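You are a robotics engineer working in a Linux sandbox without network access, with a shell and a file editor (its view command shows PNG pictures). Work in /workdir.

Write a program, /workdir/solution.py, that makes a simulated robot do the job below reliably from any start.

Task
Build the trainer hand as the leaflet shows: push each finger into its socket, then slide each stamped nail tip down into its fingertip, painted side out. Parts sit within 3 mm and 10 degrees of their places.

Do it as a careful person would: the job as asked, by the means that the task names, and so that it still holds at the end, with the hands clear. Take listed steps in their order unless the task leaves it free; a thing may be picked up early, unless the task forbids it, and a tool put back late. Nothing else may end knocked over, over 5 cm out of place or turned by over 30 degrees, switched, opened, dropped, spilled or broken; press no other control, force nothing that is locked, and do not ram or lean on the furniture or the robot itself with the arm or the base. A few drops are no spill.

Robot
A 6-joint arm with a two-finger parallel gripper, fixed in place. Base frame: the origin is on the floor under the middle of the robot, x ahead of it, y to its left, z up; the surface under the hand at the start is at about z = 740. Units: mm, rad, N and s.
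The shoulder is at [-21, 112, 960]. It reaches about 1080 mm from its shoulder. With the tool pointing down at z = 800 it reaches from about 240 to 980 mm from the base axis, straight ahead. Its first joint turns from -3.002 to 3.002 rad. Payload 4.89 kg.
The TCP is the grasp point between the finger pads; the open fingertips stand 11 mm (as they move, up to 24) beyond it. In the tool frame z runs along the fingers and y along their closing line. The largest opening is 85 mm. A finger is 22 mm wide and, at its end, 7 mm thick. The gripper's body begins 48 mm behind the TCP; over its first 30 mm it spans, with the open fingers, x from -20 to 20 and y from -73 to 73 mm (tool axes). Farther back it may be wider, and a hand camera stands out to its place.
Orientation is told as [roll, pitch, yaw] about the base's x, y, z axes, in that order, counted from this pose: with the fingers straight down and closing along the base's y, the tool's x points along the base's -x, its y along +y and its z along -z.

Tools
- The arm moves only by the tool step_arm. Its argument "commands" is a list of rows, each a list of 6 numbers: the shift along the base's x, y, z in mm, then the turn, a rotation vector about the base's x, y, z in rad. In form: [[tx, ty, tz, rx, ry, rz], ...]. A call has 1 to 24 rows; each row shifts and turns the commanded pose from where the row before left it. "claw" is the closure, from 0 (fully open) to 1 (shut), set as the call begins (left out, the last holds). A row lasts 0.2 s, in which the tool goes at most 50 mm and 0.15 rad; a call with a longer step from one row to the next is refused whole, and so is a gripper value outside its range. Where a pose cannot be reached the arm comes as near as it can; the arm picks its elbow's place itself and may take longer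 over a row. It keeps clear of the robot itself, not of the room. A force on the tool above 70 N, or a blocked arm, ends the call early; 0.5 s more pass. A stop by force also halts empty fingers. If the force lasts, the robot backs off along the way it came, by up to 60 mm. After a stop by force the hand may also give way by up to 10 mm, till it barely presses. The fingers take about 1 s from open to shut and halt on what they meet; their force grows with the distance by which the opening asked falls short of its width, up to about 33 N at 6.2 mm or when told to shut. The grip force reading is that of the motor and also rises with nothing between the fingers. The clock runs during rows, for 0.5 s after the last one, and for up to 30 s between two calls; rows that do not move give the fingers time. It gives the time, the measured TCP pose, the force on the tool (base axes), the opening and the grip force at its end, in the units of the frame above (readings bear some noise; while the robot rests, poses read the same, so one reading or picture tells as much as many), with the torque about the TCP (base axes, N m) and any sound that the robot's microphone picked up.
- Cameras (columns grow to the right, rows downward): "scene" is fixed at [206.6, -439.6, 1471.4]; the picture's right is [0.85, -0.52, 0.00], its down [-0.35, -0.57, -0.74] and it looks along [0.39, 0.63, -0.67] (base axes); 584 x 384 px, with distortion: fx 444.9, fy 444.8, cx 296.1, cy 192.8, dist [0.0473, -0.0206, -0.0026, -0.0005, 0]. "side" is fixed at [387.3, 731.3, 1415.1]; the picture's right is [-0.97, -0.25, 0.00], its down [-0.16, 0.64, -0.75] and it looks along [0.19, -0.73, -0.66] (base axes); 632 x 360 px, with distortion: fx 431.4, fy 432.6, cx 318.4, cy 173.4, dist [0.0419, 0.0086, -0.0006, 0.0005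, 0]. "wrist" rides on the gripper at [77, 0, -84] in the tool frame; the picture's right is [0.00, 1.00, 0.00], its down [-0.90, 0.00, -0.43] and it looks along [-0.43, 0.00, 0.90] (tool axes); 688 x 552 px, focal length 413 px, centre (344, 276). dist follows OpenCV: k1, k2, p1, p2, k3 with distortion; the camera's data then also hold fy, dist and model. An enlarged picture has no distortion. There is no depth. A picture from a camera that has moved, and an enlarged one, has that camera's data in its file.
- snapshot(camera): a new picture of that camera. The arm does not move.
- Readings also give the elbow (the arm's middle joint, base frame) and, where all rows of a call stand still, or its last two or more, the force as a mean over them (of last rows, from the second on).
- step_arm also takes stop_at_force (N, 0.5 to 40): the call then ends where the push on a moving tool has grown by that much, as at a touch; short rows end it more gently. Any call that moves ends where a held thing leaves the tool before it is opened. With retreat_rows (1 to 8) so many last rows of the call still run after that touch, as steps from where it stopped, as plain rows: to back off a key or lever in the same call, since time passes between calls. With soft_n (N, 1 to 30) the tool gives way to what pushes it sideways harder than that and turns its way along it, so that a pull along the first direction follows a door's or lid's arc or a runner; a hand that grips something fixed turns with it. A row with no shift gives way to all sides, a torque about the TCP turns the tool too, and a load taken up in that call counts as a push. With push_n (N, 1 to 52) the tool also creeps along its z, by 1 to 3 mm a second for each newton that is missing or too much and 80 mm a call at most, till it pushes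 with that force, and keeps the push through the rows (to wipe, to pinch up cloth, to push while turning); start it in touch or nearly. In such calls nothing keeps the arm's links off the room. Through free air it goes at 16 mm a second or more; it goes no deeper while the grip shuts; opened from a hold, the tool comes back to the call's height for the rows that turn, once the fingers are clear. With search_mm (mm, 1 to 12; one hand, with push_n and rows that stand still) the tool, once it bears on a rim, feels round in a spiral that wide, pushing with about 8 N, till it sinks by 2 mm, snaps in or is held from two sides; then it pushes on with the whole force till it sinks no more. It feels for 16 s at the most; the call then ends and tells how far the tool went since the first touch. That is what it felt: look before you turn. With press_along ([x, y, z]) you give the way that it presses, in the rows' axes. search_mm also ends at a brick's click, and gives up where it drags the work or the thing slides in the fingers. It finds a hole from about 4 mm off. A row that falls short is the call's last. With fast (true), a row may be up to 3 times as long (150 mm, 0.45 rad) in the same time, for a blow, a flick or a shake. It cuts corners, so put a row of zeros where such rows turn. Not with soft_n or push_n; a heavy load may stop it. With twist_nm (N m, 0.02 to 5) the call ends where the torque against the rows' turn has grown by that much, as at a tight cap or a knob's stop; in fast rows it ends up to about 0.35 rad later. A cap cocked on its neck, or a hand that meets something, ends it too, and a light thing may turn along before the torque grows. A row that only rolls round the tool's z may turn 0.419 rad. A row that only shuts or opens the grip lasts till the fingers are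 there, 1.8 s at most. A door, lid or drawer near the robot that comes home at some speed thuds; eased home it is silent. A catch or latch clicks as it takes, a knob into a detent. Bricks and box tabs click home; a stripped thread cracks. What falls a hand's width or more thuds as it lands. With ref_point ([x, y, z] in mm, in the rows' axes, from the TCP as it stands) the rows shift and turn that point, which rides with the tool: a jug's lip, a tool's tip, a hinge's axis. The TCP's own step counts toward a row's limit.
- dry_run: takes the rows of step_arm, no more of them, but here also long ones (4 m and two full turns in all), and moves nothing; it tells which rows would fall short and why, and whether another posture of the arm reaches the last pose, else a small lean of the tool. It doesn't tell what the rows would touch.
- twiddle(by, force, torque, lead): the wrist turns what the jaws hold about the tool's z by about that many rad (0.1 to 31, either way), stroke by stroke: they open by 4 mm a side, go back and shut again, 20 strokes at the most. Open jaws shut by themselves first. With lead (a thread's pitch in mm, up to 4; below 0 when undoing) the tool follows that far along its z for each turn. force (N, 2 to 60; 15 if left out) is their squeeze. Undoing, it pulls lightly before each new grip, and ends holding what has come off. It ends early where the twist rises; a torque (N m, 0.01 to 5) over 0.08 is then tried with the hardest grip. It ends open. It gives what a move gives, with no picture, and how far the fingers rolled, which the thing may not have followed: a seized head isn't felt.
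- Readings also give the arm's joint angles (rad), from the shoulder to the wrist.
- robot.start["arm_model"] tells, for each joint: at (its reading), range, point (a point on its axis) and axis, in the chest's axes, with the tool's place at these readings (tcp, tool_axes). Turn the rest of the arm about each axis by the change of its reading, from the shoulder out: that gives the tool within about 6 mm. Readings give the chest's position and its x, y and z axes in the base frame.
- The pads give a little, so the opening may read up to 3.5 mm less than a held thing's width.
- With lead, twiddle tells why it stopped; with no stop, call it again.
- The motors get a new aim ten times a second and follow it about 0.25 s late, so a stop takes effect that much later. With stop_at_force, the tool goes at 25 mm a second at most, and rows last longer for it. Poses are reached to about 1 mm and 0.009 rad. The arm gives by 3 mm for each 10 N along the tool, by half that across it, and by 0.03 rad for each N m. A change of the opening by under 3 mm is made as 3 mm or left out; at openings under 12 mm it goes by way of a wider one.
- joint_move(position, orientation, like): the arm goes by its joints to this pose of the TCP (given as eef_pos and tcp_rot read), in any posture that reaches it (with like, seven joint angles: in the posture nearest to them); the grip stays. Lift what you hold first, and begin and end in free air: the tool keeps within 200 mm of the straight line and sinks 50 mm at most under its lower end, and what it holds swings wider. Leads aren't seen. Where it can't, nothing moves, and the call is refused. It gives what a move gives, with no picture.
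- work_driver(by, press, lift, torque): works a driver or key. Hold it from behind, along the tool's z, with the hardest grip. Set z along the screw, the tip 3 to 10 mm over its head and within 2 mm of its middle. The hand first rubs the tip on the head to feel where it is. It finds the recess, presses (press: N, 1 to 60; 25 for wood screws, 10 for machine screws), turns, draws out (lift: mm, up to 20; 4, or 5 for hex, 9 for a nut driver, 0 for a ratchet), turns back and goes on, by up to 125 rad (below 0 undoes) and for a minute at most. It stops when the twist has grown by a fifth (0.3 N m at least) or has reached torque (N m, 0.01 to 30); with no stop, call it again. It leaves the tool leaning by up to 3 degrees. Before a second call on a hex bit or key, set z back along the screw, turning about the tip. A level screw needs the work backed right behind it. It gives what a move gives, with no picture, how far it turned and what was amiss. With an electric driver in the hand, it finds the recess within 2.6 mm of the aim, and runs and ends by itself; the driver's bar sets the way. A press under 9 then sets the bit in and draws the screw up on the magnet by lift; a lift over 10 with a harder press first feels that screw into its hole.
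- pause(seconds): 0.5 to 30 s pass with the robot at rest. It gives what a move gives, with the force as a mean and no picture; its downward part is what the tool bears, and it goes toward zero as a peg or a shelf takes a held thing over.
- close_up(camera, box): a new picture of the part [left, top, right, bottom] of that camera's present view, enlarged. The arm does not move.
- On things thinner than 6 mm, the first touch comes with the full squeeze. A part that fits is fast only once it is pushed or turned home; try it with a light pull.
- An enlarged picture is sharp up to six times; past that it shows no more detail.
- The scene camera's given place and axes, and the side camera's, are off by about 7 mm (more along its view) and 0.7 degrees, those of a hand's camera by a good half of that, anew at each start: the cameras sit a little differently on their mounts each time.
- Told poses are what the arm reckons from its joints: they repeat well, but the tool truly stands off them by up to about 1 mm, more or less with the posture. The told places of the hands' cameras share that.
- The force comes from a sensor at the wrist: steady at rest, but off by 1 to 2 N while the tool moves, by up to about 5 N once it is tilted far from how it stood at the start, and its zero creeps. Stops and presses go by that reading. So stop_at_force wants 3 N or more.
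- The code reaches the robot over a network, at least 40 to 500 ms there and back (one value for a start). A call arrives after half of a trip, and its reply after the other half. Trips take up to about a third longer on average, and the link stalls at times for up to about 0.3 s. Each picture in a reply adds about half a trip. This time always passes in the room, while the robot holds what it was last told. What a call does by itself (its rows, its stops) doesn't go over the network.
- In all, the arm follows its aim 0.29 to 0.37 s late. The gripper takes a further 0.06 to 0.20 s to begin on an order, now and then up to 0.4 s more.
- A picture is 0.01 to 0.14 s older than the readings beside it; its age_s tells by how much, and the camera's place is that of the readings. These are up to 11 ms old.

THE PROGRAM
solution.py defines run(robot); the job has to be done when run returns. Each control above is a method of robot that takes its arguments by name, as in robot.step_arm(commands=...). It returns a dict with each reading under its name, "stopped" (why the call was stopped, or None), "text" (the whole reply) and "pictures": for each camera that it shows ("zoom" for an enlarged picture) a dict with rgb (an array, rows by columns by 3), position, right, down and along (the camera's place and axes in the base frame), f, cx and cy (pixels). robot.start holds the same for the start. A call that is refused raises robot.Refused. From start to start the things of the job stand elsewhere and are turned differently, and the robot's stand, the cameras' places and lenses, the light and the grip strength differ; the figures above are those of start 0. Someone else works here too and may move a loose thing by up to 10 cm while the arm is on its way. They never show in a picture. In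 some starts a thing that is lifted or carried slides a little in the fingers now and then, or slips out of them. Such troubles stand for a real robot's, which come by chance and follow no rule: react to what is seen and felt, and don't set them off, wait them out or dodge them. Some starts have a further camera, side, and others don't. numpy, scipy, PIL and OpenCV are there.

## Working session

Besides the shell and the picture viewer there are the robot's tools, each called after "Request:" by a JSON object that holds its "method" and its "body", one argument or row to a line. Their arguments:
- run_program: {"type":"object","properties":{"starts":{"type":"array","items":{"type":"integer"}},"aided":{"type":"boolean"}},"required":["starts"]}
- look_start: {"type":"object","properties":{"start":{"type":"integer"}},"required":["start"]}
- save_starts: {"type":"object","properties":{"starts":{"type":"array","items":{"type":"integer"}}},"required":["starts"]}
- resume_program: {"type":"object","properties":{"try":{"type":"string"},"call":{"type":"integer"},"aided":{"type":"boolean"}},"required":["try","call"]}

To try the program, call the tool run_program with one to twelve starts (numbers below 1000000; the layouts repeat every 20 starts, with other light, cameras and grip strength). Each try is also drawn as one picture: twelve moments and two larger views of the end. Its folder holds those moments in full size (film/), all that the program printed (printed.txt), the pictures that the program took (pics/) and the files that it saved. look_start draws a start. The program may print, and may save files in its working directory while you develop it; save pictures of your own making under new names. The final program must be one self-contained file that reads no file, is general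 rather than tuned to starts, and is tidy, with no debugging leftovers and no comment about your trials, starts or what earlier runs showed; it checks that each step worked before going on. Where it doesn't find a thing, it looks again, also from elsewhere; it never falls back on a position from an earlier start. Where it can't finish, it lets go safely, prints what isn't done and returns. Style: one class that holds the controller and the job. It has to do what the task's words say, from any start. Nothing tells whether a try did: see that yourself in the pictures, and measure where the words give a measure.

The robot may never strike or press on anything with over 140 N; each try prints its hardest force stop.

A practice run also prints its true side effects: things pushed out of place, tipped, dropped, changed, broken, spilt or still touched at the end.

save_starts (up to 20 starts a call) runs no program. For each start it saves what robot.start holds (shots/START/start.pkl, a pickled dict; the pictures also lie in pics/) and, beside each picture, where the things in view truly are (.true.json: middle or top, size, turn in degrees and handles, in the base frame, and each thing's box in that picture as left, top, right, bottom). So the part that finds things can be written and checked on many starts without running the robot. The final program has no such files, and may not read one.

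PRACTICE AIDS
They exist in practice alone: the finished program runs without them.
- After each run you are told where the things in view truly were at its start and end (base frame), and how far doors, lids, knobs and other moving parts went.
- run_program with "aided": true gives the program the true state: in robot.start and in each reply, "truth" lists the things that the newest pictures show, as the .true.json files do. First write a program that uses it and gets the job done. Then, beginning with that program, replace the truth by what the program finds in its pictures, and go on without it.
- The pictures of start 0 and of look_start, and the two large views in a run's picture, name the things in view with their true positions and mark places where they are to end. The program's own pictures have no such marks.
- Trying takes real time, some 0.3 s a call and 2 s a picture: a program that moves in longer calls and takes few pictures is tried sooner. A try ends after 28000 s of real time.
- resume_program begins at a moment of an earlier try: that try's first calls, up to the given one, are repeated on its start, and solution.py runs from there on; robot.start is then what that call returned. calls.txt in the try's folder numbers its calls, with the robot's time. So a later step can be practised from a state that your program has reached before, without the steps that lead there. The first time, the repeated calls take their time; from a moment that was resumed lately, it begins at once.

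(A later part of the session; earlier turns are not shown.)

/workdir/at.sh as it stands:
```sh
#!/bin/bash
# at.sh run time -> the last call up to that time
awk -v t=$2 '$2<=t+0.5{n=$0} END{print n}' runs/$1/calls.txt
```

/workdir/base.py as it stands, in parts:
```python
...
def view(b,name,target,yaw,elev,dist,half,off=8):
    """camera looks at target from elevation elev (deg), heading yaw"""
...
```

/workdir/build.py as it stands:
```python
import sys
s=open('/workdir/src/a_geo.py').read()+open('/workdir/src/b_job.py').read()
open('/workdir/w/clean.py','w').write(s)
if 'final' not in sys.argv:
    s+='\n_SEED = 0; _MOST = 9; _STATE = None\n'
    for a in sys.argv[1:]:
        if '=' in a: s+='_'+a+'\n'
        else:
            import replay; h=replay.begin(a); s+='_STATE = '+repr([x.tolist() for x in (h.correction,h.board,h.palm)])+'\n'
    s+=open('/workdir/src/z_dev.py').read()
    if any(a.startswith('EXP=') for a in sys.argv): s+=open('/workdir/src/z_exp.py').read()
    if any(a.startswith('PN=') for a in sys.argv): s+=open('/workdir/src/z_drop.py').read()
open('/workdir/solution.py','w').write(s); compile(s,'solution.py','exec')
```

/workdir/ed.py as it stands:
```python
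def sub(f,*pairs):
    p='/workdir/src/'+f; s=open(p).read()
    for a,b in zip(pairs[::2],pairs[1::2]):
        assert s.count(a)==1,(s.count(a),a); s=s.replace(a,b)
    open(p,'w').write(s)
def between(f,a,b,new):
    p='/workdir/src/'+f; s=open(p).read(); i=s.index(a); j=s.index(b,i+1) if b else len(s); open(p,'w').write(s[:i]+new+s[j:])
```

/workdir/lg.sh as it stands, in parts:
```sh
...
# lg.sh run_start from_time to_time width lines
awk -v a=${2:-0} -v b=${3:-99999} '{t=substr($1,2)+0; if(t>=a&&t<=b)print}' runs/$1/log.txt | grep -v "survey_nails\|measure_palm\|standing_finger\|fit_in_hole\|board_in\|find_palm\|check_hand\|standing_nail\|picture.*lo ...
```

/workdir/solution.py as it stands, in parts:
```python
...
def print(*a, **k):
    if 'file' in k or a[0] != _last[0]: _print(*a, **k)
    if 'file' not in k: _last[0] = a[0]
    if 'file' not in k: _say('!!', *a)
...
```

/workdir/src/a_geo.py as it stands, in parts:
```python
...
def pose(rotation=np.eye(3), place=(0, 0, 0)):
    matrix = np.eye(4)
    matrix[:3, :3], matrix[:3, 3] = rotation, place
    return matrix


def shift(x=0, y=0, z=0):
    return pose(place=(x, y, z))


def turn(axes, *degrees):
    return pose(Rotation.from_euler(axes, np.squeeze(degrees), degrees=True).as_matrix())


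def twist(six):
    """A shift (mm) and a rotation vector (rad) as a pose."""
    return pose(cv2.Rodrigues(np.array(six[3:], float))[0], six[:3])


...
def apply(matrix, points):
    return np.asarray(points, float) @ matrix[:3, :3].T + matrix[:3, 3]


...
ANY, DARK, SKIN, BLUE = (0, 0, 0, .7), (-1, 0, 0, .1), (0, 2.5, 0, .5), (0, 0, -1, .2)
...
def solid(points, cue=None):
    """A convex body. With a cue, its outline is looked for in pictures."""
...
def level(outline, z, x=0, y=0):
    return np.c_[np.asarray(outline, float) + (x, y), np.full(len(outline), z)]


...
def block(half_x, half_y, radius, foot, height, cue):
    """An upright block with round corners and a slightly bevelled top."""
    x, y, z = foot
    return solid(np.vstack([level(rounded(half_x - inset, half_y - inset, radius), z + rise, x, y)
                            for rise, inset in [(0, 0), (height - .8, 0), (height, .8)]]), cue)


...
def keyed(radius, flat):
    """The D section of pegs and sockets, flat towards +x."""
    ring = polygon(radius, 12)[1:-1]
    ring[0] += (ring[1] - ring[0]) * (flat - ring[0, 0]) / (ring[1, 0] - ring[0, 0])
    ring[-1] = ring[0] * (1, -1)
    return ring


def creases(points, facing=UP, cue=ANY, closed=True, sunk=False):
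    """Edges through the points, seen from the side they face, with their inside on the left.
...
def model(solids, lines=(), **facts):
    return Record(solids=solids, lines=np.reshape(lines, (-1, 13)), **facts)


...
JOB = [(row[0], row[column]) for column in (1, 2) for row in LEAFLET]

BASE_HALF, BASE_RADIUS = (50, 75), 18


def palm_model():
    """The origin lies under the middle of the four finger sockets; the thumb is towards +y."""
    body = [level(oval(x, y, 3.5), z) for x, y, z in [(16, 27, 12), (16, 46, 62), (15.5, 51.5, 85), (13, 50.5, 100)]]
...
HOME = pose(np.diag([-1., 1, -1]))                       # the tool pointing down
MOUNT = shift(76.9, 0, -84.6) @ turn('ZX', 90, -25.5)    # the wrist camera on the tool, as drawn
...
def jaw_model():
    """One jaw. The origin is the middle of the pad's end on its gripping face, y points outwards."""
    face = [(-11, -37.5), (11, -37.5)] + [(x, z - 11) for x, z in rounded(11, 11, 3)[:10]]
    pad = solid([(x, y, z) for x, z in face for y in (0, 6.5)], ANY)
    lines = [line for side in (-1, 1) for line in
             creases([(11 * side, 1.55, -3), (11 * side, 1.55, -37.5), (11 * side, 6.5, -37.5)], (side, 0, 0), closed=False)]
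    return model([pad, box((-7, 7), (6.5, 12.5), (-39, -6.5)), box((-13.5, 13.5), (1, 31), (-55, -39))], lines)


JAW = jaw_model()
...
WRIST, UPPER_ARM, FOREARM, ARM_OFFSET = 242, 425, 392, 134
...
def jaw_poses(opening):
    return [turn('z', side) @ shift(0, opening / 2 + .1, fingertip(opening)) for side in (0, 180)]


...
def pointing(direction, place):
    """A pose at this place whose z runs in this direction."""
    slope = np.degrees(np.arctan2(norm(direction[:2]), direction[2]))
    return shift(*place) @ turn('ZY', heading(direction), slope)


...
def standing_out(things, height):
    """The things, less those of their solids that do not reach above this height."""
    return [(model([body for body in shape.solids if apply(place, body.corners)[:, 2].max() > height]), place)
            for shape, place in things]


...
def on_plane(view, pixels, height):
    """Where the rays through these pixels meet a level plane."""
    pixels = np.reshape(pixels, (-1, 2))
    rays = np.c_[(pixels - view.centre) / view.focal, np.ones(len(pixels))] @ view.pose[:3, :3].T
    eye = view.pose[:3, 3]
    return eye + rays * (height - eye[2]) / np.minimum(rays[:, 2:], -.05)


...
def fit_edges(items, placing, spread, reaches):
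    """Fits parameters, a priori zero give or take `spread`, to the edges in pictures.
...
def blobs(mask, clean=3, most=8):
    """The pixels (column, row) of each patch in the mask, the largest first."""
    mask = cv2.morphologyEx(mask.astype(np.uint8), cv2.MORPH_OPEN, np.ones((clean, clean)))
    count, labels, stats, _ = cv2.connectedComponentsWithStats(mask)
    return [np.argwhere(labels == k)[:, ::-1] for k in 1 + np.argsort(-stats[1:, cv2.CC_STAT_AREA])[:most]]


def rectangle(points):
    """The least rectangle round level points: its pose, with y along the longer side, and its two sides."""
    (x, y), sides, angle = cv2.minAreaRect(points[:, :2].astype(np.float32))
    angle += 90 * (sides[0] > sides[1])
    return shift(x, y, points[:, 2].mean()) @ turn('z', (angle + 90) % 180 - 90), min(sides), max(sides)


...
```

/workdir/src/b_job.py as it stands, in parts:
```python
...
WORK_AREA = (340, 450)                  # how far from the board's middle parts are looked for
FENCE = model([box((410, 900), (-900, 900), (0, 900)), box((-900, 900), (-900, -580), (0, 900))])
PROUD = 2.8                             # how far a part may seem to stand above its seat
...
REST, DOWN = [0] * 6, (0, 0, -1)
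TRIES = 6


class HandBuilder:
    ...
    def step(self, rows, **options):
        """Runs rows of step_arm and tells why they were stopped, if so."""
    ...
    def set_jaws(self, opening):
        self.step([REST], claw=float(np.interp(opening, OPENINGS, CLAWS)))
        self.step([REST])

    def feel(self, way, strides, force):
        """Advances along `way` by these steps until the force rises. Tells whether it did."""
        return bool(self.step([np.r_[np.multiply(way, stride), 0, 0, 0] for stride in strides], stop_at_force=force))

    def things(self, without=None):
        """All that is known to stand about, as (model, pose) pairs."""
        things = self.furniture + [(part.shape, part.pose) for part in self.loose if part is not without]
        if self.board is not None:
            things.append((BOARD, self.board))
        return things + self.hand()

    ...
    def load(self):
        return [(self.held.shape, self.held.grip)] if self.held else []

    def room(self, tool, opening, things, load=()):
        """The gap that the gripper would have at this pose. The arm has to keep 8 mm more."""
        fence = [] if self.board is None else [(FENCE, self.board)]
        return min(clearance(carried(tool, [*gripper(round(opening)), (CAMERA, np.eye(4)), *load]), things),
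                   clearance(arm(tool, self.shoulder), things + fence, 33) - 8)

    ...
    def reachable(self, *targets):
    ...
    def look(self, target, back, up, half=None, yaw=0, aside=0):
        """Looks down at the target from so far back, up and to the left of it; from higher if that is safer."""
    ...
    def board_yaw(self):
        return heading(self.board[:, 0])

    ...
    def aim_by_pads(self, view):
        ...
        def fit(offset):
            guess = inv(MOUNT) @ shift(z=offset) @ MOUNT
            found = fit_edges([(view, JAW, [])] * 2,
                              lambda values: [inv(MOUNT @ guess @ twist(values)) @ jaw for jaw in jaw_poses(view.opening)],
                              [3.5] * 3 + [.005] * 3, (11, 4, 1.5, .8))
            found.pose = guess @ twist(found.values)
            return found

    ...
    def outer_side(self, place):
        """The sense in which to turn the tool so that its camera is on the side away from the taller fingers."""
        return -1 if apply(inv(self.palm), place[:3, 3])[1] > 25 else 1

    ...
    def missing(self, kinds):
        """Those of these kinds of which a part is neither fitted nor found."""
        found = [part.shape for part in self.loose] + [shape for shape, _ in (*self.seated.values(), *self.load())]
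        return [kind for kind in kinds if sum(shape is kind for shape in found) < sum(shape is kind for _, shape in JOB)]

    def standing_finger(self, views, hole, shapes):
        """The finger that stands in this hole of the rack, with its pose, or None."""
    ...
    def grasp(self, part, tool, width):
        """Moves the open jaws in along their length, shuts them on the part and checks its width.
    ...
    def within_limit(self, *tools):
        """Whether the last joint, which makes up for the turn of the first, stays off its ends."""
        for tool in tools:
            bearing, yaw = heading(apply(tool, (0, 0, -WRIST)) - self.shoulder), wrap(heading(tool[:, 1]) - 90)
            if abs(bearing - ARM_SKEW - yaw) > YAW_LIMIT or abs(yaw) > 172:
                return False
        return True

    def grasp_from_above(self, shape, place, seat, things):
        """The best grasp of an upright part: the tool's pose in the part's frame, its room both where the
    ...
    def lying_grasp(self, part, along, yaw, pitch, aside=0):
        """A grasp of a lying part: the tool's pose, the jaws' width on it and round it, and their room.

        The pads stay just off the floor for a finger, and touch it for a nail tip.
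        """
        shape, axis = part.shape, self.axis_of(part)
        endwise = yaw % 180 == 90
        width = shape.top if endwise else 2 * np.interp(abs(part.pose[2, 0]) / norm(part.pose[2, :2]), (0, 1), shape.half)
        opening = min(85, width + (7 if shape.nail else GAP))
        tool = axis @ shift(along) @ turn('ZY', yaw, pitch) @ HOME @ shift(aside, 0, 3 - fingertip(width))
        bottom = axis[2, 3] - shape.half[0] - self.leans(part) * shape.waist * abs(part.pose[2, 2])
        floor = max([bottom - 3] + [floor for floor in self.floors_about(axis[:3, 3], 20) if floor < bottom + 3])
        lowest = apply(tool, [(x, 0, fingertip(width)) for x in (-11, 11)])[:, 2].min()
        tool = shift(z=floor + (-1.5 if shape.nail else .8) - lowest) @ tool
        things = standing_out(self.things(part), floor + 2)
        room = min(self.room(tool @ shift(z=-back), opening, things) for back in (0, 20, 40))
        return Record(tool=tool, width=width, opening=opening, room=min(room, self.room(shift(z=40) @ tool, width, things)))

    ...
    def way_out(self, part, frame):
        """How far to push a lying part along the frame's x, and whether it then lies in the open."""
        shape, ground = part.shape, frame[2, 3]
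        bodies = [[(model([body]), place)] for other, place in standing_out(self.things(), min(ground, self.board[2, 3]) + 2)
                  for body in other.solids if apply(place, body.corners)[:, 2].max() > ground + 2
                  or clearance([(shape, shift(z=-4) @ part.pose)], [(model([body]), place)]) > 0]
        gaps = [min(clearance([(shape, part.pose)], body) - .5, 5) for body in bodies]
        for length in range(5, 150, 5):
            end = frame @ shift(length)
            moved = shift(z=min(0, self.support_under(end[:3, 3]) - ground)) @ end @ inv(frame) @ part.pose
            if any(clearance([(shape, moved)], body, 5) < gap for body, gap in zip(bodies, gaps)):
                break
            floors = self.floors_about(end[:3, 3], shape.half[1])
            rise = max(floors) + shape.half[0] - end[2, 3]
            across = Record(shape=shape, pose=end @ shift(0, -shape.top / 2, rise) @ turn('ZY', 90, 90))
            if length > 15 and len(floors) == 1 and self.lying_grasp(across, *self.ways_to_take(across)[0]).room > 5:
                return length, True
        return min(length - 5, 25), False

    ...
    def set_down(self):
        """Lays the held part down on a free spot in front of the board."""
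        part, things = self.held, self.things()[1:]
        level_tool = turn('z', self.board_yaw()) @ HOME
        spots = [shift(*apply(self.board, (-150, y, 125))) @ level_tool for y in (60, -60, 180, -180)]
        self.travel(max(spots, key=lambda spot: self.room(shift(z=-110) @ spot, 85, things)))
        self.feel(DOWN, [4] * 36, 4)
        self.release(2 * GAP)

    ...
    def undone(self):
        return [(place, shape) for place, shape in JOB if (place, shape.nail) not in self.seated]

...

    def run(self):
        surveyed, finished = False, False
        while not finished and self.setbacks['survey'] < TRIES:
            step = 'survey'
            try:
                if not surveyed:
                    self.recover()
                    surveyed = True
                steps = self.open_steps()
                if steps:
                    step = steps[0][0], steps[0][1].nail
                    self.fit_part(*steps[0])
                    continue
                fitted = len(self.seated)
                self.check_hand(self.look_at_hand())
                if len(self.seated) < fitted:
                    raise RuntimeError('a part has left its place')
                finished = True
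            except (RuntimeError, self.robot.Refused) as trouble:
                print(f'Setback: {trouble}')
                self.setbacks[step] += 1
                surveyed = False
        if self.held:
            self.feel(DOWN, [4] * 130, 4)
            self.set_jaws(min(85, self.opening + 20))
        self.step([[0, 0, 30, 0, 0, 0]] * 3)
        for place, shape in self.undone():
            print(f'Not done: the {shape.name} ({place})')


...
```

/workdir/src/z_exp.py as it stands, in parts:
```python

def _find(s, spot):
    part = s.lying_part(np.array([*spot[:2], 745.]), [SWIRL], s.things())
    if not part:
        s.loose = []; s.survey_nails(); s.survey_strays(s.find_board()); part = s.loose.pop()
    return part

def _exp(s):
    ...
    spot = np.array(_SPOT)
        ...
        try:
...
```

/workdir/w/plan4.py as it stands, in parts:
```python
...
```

```bash
cd /workdir; ./at.sh 036_start57 621; echo; python build.py 036_start57 SEED=9
```

```text
300 620.4 s step_arm
```

Request:
{"method": "resume_program", "body": {
  "try": "036_start57",
  "call": 301
}}

```text
start 57: the program ran to its end; ended at 1038 s after 170 calls; force stops 0; side effects: none; picture: runs/037_start57/film.png
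truly, at the start (base frame, mm): trainer long finger middle [575.0, 314.0, 798.0], turned -76.0 degrees; trainer thumb middle [617.0, 336.0, 758.0], turned -137.0 degrees; trainer medium finger middle [575.0, 230.0, 791.0], turned -112.0 degrees; trainer little finger middle [575.0, 188.0, 784.0], turned -82.0 degrees; trainer medium finger middle [575.0, 146.0, 791.0], turned -65.0 degrees; blue swirl nail tip middle [573.0, -81.0, 765.0], turned -90.0 degrees
truly, at the end (base frame, mm): trainer long finger middle [598.0, 38.0, 882.0], turned -88.0 degrees; trainer thumb middle [596.0, 94.0, 829.0], turned -88.0 degrees; trainer medium finger middle [598.0, 12.0, 875.0], turned -87.0 degrees; trainer little finger middle [600.0, -13.0, 868.0], turned -88.0 degrees; trainer medium finger middle [597.0, 63.0, 875.0], turned -88.0 degrees; blue swirl nail tip middle [591.0, 63.0, 920.0], turned -88.0 degrees; white snowflake nail tip middle [593.0, 12.0, 920.0], turned -87.0 degrees; blue swirl nail tip middle [595.0, -14.0, 906.0], turned -88.0 degrees; teal penguin nail tip middle [590.0, 94.0, 862.0], turned -88.0 degrees; blue swirl nail tip middle [592.0, 38.0, 934.0], turned -88.0 degrees; trainer palm middle [598.0, 31.0, 798.0], turned -88.0 degrees; blue parts board middle [595.0, 30.0, 752.0], turned -90.0 degrees; trainer hand leaflet middle [888.0, 5.0, 873.0], turned -83.0 degrees
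Setback: the blue swirl nail tip is not where it was put
clock 1038.2 real 989 cpu 79 pictures 40
```

```bash
cd /workdir; grep "!!\|survey \[\|sweep\|grasped\|STOP\|SLID\|text\|feel 3.5\|best lying" runs/037_start57/log.txt | sed 's/the force on the tool changed by as much as was asked; the commanded pose now lies on the row.s line, as far along as the tool got/F/; s/clock:.*//' | cut -c1-200 | head -40
```

```text
[646]    best lying_part blue swirl nail tip [595.49 -33.35 762.87] 0.82
[646] survey [595.68  29.41 747.82] -0.2 [595.12  24.24 748.15] -0.4 [('blue s', [-17.0, -62.0, 16.0], 176, 2, -1.0)] missing []
[646] sweep [558.33 -34.52 782.84] [-0.5   0.29 -0.82] [ 0.71 -0.41 -0.57] [ 90.04 -51.99   0.  ]
[668]    feel 3.5 stopped in row 17: F [558.61 -34.26 783.85] [-2.2, 0.1, 0.6] 0.0 foot 
[673]    text [648.81 -86.86 784.05] [-2.6, 0.1, -0.1] 
[675]    text [648.81 -86.86 813.95] [-3.1, 0.2, -0.6] 
[680] !! Setback: the blue swirl nail tip is not where it was put
[707]    best lying_part blue swirl nail tip [ 825.81 -215.89  744.51] 0.31
[713]    best lying_part blue swirl nail tip [624.46 -27.4  763.25] 0.81
[713] survey [595.85  29.4  747.82] -0.2 [595.62  24.06 748.19] -0.3 [('blue s', [13.0, -61.0, 16.0], -164, 1, -1.0)] missing []
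[713] sweep [635.11 -40.25 783.7 ] [ 0.    0.64 -0.77] [-1.  0.  0.] [-105.76    0.      0.  ]
[743]    feel 3.5 stopped in row 13: F [634.99 -41.01 787.21] [-2.0, 2.2, -1.4] 0.0 foot 
[749]    text [529.29 -40.51 787.61] [-1.6, 2.7, -1.2] 
[750]    text [529.59 -40.51 817.41] [-1.8, 2.0, -1.8] 
[756] !! Setback: the blue swirl nail tip is not where it was put
[779]    best lying_part blue swirl nail tip [615.93 -21.55 763.15] 0.82
[779] survey [595.77  29.31 747.82] -0.2 [595.07  24.16 748.23] 0.1 [('blue s', [4.0, -54.0, 16.0], -170, 2, -1.0)] missing []
[779] sweep [627.91 -28.13 783.75] [-0.17  0.62 -0.77] [-0.97 -0.26  0.  ] [-92.36 -24.75   0.  ]
[808]    feel 3.5 stopped in row 13: F [627.62 -28.   787.1 ] [-2.6, 1.6, -1.0] 0.0 foot 
[811]    text [601.42 -35.4  788.7 ] [-2.7, 1.7, 1.7] 
[812]    text [595.72 -37.2  788.9 ] [-2.6, 1.9, -0.5] 
[814]    text [585.32 -40.6  789.5 ] [-3.3, 0.3, 1.5] 
[816]    text [585.12 -40.9  789.4 ] [-2.8, 1.0, 0.4] 
[817]    text [584.52 -40.9  819.1 ] [-4.0, 0.8, -2.1] 
[826]    best lying_part blue swirl nail tip [587.   -26.66 762.97] 0.8
[826] sweep [590.   -50.95 785.06] [ 0.17  0.3  -0.94] [-0.87  0.5   0.  ] [-100.62   58.09    0.  ]
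[842]    feel 3.5 stopped in row 16: F [589.63 -51.11 786.01] [-0.9, 1.5, -0.4] 0.0 foot 
[843]    text [583.03 -47.51 787.81] [-1.2, 2.3, 3.3] 
[845]    text [582.93 -47.41 787.81] [-1.3, 0.8, 0.2] 
[847]    text [563.73 -36.61 788.11] [-3.1, 2.3, 3.5] 
[849]    text [563.33 -36.41 788.21] [-0.7, 1.5, 0.1] 
[850]    text [563.63 -36.41 818.61] [-0.5, 1.5, -0.9] 
[860]    best lying_part blue swirl nail tip [539.12   0.7  752.12] 0.68
[860] sweep [529.59   7.13 771.84] [ 0.08  0.3  -0.95] [0.25 0.92 0.31] [-21.09 -78.7    0.  ]
[875]    feel 3.5 stopped in row 18: F [529.33   7.3  771.8 ] [-0.6, 1.6, -0.4] 0.0 foot 
[879]    text [508.83 -71.6  771.9 ] [-0.5, 1.2, -0.3] 
[880]    text [509.13 -70.5  801.8 ] [-0.9, 1.3, -1.3] 
[883] !! Setback: the blue swirl nail tip is not where it was put
[906]    best lying_part blue swirl nail tip [537.52 -19.87 752.78] 0.68
[906] survey [595.75  29.61 747.82] -0.2 [598.82  24.31 747.94] 1.6 [('blue s', [-53.0, -66.0, 2.0], -74, -1, 1.0)] missing []
```

```bash
cd /workdir; python build.py final; awk 'length>120{print FILENAME": "FNR": "length": "$0}' src/a_geo.py src/b_job.py; python - <<'E'
import ast,re
s=open('solution.py').read(); t=ast.parse(s)
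names=set()
for n in ast.walk(t):
    if isinstance(n,(ast.FunctionDef,ast.ClassDef)): names.add(n.name)
    if isinstance(n,ast.Name) and isinstance(n.ctx,ast.Store): names.add(n.id)
    if isinstance(n,ast.Attribute) and isinstance(n.ctx,ast.Store): names.add(n.attr)
    if isinstance(n,ast.alias): names.add(n.asname or n.name)
    if isinstance(n,ast.arg): names.add(n.arg)
    if isinstance(n,ast.keyword) and n.arg: names.add(n.arg)
print([n for n in names if len(re.findall(r'\b'+n+r'\b',s))<2])
for f in ast.walk(t):
    if isinstance(f,ast.FunctionDef):
        st={n.id for n in ast.walk(f) if isinstance(n,ast.Name) and isinstance(n.ctx,ast.Store)}|{a.arg for a in f.args.args}
        ld={n.id for n in ast.walk(f) if isinstance(n,ast.Name) and isinstance(n.ctx,ast.Load)}
        if st-ld-{'_'}: print(f.name,st-ld-{'_'})
E
```

```text
src/a_geo.py: 152: 122:     lines = (creases(level(mouth, top - .6), cue=DARK, closed=False, sunk=True) + creases(level(bevel, top), closed=False)
src/a_geo.py: 193: 131:         lines += creases(level(keyed(7.28, 5.27), z, x, y)) + creases(level(keyed(5.72, 3.7), z - 1.45, x, y), cue=DARK, sunk=True)
src/a_geo.py: 194: 126:     return model([block(*BASE_HALF, BASE_RADIUS, (0, 5, 0), 12, DARK), solid(np.vstack(body)), solid(np.vstack(ball))], lines)
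src/a_geo.py: 230: 125:              creases([(11 * side, 1.55, -3), (11 * side, 1.55, -37.5), (11 * side, 6.5, -37.5)], (side, 0, 0), closed=False)]
src/a_geo.py: 276: 127:     slope = np.arctan2(up, out) - np.arccos(np.clip((FOREARM ** 2 + span ** 2 - UPPER_ARM ** 2) / (2 * FOREARM * span), -1, 1))
src/a_geo.py: 278: 126:             (FOREARM_LINK, pointing(apply(plane, (-np.cos(slope), 0, -np.sin(slope))), shoulder + joint - ARM_OFFSET * left))]
src/b_job.py: 321: 123:                               lambda values: [inv(MOUNT @ guess @ twist(values)) @ jaw for jaw in jaw_poses(view.opening)],
src/b_job.py: 383: 122:             side = self.look(apply(seat, (0, 0, depth + 10)), 130, 190, 35, self.board_yaw() + 60 * self.outer_side(seat))
src/b_job.py: 405: 121:         return [kind for kind in kinds if sum(shape is kind for shape in found) < sum(shape is kind for _, shape in JOB)]
src/b_job.py: 469: 125:         patches = [rectangle(on_plane(view, pixels, self.board[2, 3] + (0 if nail else 8))) for pixels in blobs(mask, 5, 30)]
src/b_job.py: 513: 128:         for eye in [None, (-50, -120), (-50, 180), (-260, -120), (-260, 180), (90, -150), (90, 150), (-100, 360), (-100, -330)]:
src/b_job.py: 678: 121:                     worth = self.grasp_from_above(shape, place, seat, things).worth + 2 * tool[:3, 2] @ self.board[:3, 0]
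src/b_job.py: 719: 122:         width = shape.top if endwise else 2 * np.interp(abs(part.pose[2, 0]) / norm(part.pose[2, :2]), (0, 1), shape.half)
src/b_job.py: 728: 124:         return Record(tool=tool, width=width, opening=opening, room=min(room, self.room(shift(z=40) @ tool, width, things)))
src/b_job.py: 743: 122:         if grasp and (part.shape.nail or grasp.room > 6) and self.within_limit(grasp.tool) and self.reachable(grasp.tool):
src/b_job.py: 816: 125:         bodies = [[(model([body]), place)] for other, place in standing_out(self.things(), min(ground, self.board[2, 3]) + 2)
src/b_job.py: 863: 126:                             and all(self.room(stage, 0, things) > 1.5 for stage in stages) and self.reachable(*stages[:7:6])):
['__init__', 'clockwise', 'returnPoints', 'initial', 'prepend', 'return_index', 'repeat', 'default', 'iterations', 'borderType']
blobs {'count'}
set_down {'part'}
```

```bash
cd /workdir; python - <<'E'
from ed import *
sub('a_geo.py',
'''    lines = (creases(level(mouth, top - .6), cue=DARK, closed=False, sunk=True) + creases(level(bevel, top), closed=False)
''','''    lines = (creases(level(mouth, top - .6), cue=DARK, closed=False, sunk=True)
             + creases(level(bevel, top), closed=False)
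''',
'''        lines += creases(level(keyed(7.28, 5.27), z, x, y)) + creases(level(keyed(5.72, 3.7), z - 1.45, x, y), cue=DARK, sunk=True)
    return model([block(*BASE_HALF, BASE_RADIUS, (0, 5, 0), 12, DARK), solid(np.vstack(body)), solid(np.vstack(ball))], lines)
''','''        lines += creases(level(keyed(7.28, 5.27), z, x, y))
        lines += creases(level(keyed(5.72, 3.7), z - 1.45, x, y), cue=DARK, sunk=True)
    base = block(*BASE_HALF, BASE_RADIUS, (0, 5, 0), 12, DARK)
    return model([base, solid(np.vstack(body)), solid(np.vstack(ball))], lines)
''',
'''    lines = [line for side in (-1, 1) for line in
             creases([(11 * side, 1.55, -3), (11 * side, 1.55, -37.5), (11 * side, 6.5, -37.5)], (side, 0, 0), closed=False)]
''','''    seam = [(1.55, -3), (1.55, -37.5), (6.5, -37.5)]
    lines = [line for side in (-1, 1)
             for line in creases([(11 * side, y, z) for y, z in seam], (side, 0, 0), closed=False)]
''',
'''    slope = np.arctan2(up, out) - np.arccos(np.clip((FOREARM ** 2 + span ** 2 - UPPER_ARM ** 2) / (2 * FOREARM * span), -1, 1))
''','''    bend = np.arccos(np.clip((FOREARM ** 2 + span ** 2 - UPPER_ARM ** 2) / (2 * FOREARM * span), -1, 1))
    slope = np.arctan2(up, out) - bend
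    to_elbow = apply(plane, (-np.cos(slope), 0, -np.sin(slope)))
''',
'''pointing(apply(plane, (-np.cos(slope), 0, -np.sin(slope))), shoulder + joint - ARM_OFFSET * left))]''',
'''pointing(to_elbow, shoulder + joint - ARM_OFFSET * left))]''',
"    count, labels, stats, _ = cv2","    _, labels, stats, _ = cv2",
"\n\n\nBASE_HALF, BASE_RADIUS = (50, 75), 18\n","\nBASE_HALF, BASE_RADIUS = (50, 75), 18\n")
sub('b_job.py',
'''            guess = inv(MOUNT) @ shift(z=offset) @ MOUNT
            found = fit_edges([(view, JAW, [])] * 2,
                              lambda values: [inv(MOUNT @ guess @ twist(values)) @ jaw for jaw in jaw_poses(view.opening)],
''','''            guess, jaws = inv(MOUNT) @ shift(z=offset) @ MOUNT, jaw_poses(view.opening)
            found = fit_edges([(view, JAW, [])] * 2,
                              lambda values: [inv(MOUNT @ guess @ twist(values)) @ jaw for jaw in jaws],
''',
'''            side = self.look(apply(seat, (0, 0, depth + 10)), 130, 190, 35, self.board_yaw() + 60 * self.outer_side(seat))
''','''            yaw = self.board_yaw() + 60 * self.outer_side(seat)
            side = self.look(apply(seat, (0, 0, depth + 10)), 130, 190, 35, yaw)
''',
'''        found = [part.shape for part in self.loose] + [shape for shape, _ in (*self.seated.values(), *self.load())]
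        return [kind for kind in kinds if sum(shape is kind for shape in found) < sum(shape is kind for _, shape in JOB)]
''','''        found = [part.shape for part in self.loose] + [shape for shape, _ in (*self.seated.values(), *self.load())]
        lacking = Counter(shape.name for _, shape in JOB) - Counter(shape.name for shape in found)
        return [kind for kind in kinds if lacking[kind.name]]
''',
'''        patches = [rectangle(on_plane(view, pixels, self.board[2, 3] + (0 if nail else 8))) for pixels in blobs(mask, 5, 30)]
''','''        height = self.board[2, 3] + (0 if nail else 8)
        patches = [rectangle(on_plane(view, pixels, height)) for pixels in blobs(mask, 5, 30)]
''',
'''        for eye in [None, (-50, -120), (-50, 180), (-260, -120), (-260, 180), (90, -150), (90, 150), (-100, 360), (-100, -330)]:
''','''        for eye in [None, *LOOKOUTS]:
''',
'''FENCE = model(''','''LOOKOUTS = [(-50, -120), (-50, 180), (-260, -120), (-260, 180), (90, -150), (90, 150), (-100, 360), (-100, -330)]
FENCE = model(''',
'''                    worth = self.grasp_from_above(shape, place, seat, things).worth + 2 * tool[:3, 2] @ self.board[:3, 0]
''','''                    worth = self.grasp_from_above(shape, place, seat, things).worth + 2 * tool[:, 2] @ self.board[:, 0]
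''',
'''        endwise = yaw % 180 == 90
        width = shape.top if endwise else 2 * np.interp(abs(part.pose[2, 0]) / norm(part.pose[2, :2]), (0, 1), shape.half)
''','''        endwise, flatness = yaw % 180 == 90, abs(part.pose[2, 0]) / norm(part.pose[2, :2])
        width = shape.top if endwise else 2 * np.interp(flatness, (0, 1), shape.half)
''',
'''        return Record(tool=tool, width=width, opening=opening, room=min(room, self.room(shift(z=40) @ tool, width, things)))
''','''        room = min(room, self.room(shift(z=40) @ tool, width, things))
        return Record(tool=tool, width=width, opening=opening, room=room)
''',
'''        if grasp and (part.shape.nail or grasp.room > 6) and self.within_limit(grasp.tool) and self.reachable(grasp.tool):
            return grasp
        return None
''','''        roomy = grasp and (part.shape.nail or grasp.room > 6)
        return grasp if roomy and self.within_limit(grasp.tool) and self.reachable(grasp.tool) else None
''',
'''        bodies = [[(model([body]), place)] for other, place in standing_out(self.things(), min(ground, self.board[2, 3]) + 2)
                  for body in other.solids if apply(place, body.corners)[:, 2].max() > ground + 2
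''','''        things = standing_out(self.things(), min(ground, self.board[2, 3]) + 2)
        bodies = [[(model([body]), place)] for other, place in things for body in other.solids
                  if apply(place, body.corners)[:, 2].max() > ground + 2
''',
'''        """How far to push a lying part along the frame's x, and whether it then lies in the open."""
''','''        """How far to push a lying part along the frame's x, and whether it then lies in the open.

        It must not come nearer to anything, nor drop into a gap when it leaves what it lies on.
        """
''',
'''                            and all(self.room(stage, 0, things) > 1.5 for stage in stages) and self.reachable(*stages[:7:6])):
''','''                            and all(self.room(stage, 0, things) > 1.5 for stage in stages)
                            and self.reachable(stages[0], stages[-2])):
''',
'''        part, things = self.held, self.things()[1:]
        level_tool = turn('z', self.board_yaw()) @ HOME
''','''        things, level_tool = self.things()[1:], turn('z', self.board_yaw()) @ HOME
''',
"TRIES = 6\n","TRIES = 8\n",
'''    def run(self):
        surveyed''','''    def finish(self):
        """Puts down whatever is still held, moves clear, and tells what is not done."""
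        part, self.held = self.held, None
        if part:
            self.feel(DOWN, [4] * 130, 4)
            self.set_jaws(min(85, self.opening + 20))
        self.step([[0, 0, 30, 0, 0, 0]] * 3)
        for place, shape in self.undone():
            print(f'Not done: the {shape.name} ({place})')

    def run(self):
        surveyed''',
'''            except (RuntimeError, self.robot.Refused) as trouble:''','''            except (RuntimeError, ValueError, self.robot.Refused) as trouble:''',
'''                surveyed = False
        if self.held:
            self.feel(DOWN, [4] * 130, 4)
            self.set_jaws(min(85, self.opening + 20))
        self.step([[0, 0, 30, 0, 0, 0]] * 3)
        for place, shape in self.undone():
            print(f'Not done: the {shape.name} ({place})')
''','''                surveyed = False
        self.finish()
''')
E
python build.py; awk 'length>120{print FILENAME": "FNR": "length": "$0}' src/a_geo.py src/b_job.py; cd w; python plan4.py | head -3
```

```text
9 -17 -62 176 0.7 sweep [ 87.  -50.2] tool z [-0.5  0.3 -0.8] 7.7
7 -17 -62 176 0.7 sweep [ 87.  -50.2] tool z [-0.5  0.3 -0.8] 7.7
5 -17 -62 176 0.7 sweep [ 87.  -50.2] tool z [-0.5  0.3 -0.8] 8.1
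Traceback (most recent call last):
  File "/workdir/w/plan4.py", line 13, in <module>
    print(done,x,y,yaw,round(clearance([(shape,shift(z=.6)@P)],h.hand()),1),out,round(time.time()-t,1),flush=True)
    ~~~~~^^^^^^^^^^^^^^^^^^^^^^^^^^^^^^^^^^^^^^^^^^^^^^^^^^^^^^^^^^^^^^^^^^^^^^^^^^^^^^^^^^^^^^^^^^^^^^^^^^^^^^^^^
BrokenPipeError: [Errno 32] Broken pipe
Exception ignored on flushing sys.stdout:
BrokenPipeError: [Errno 32] Broken pipe
```

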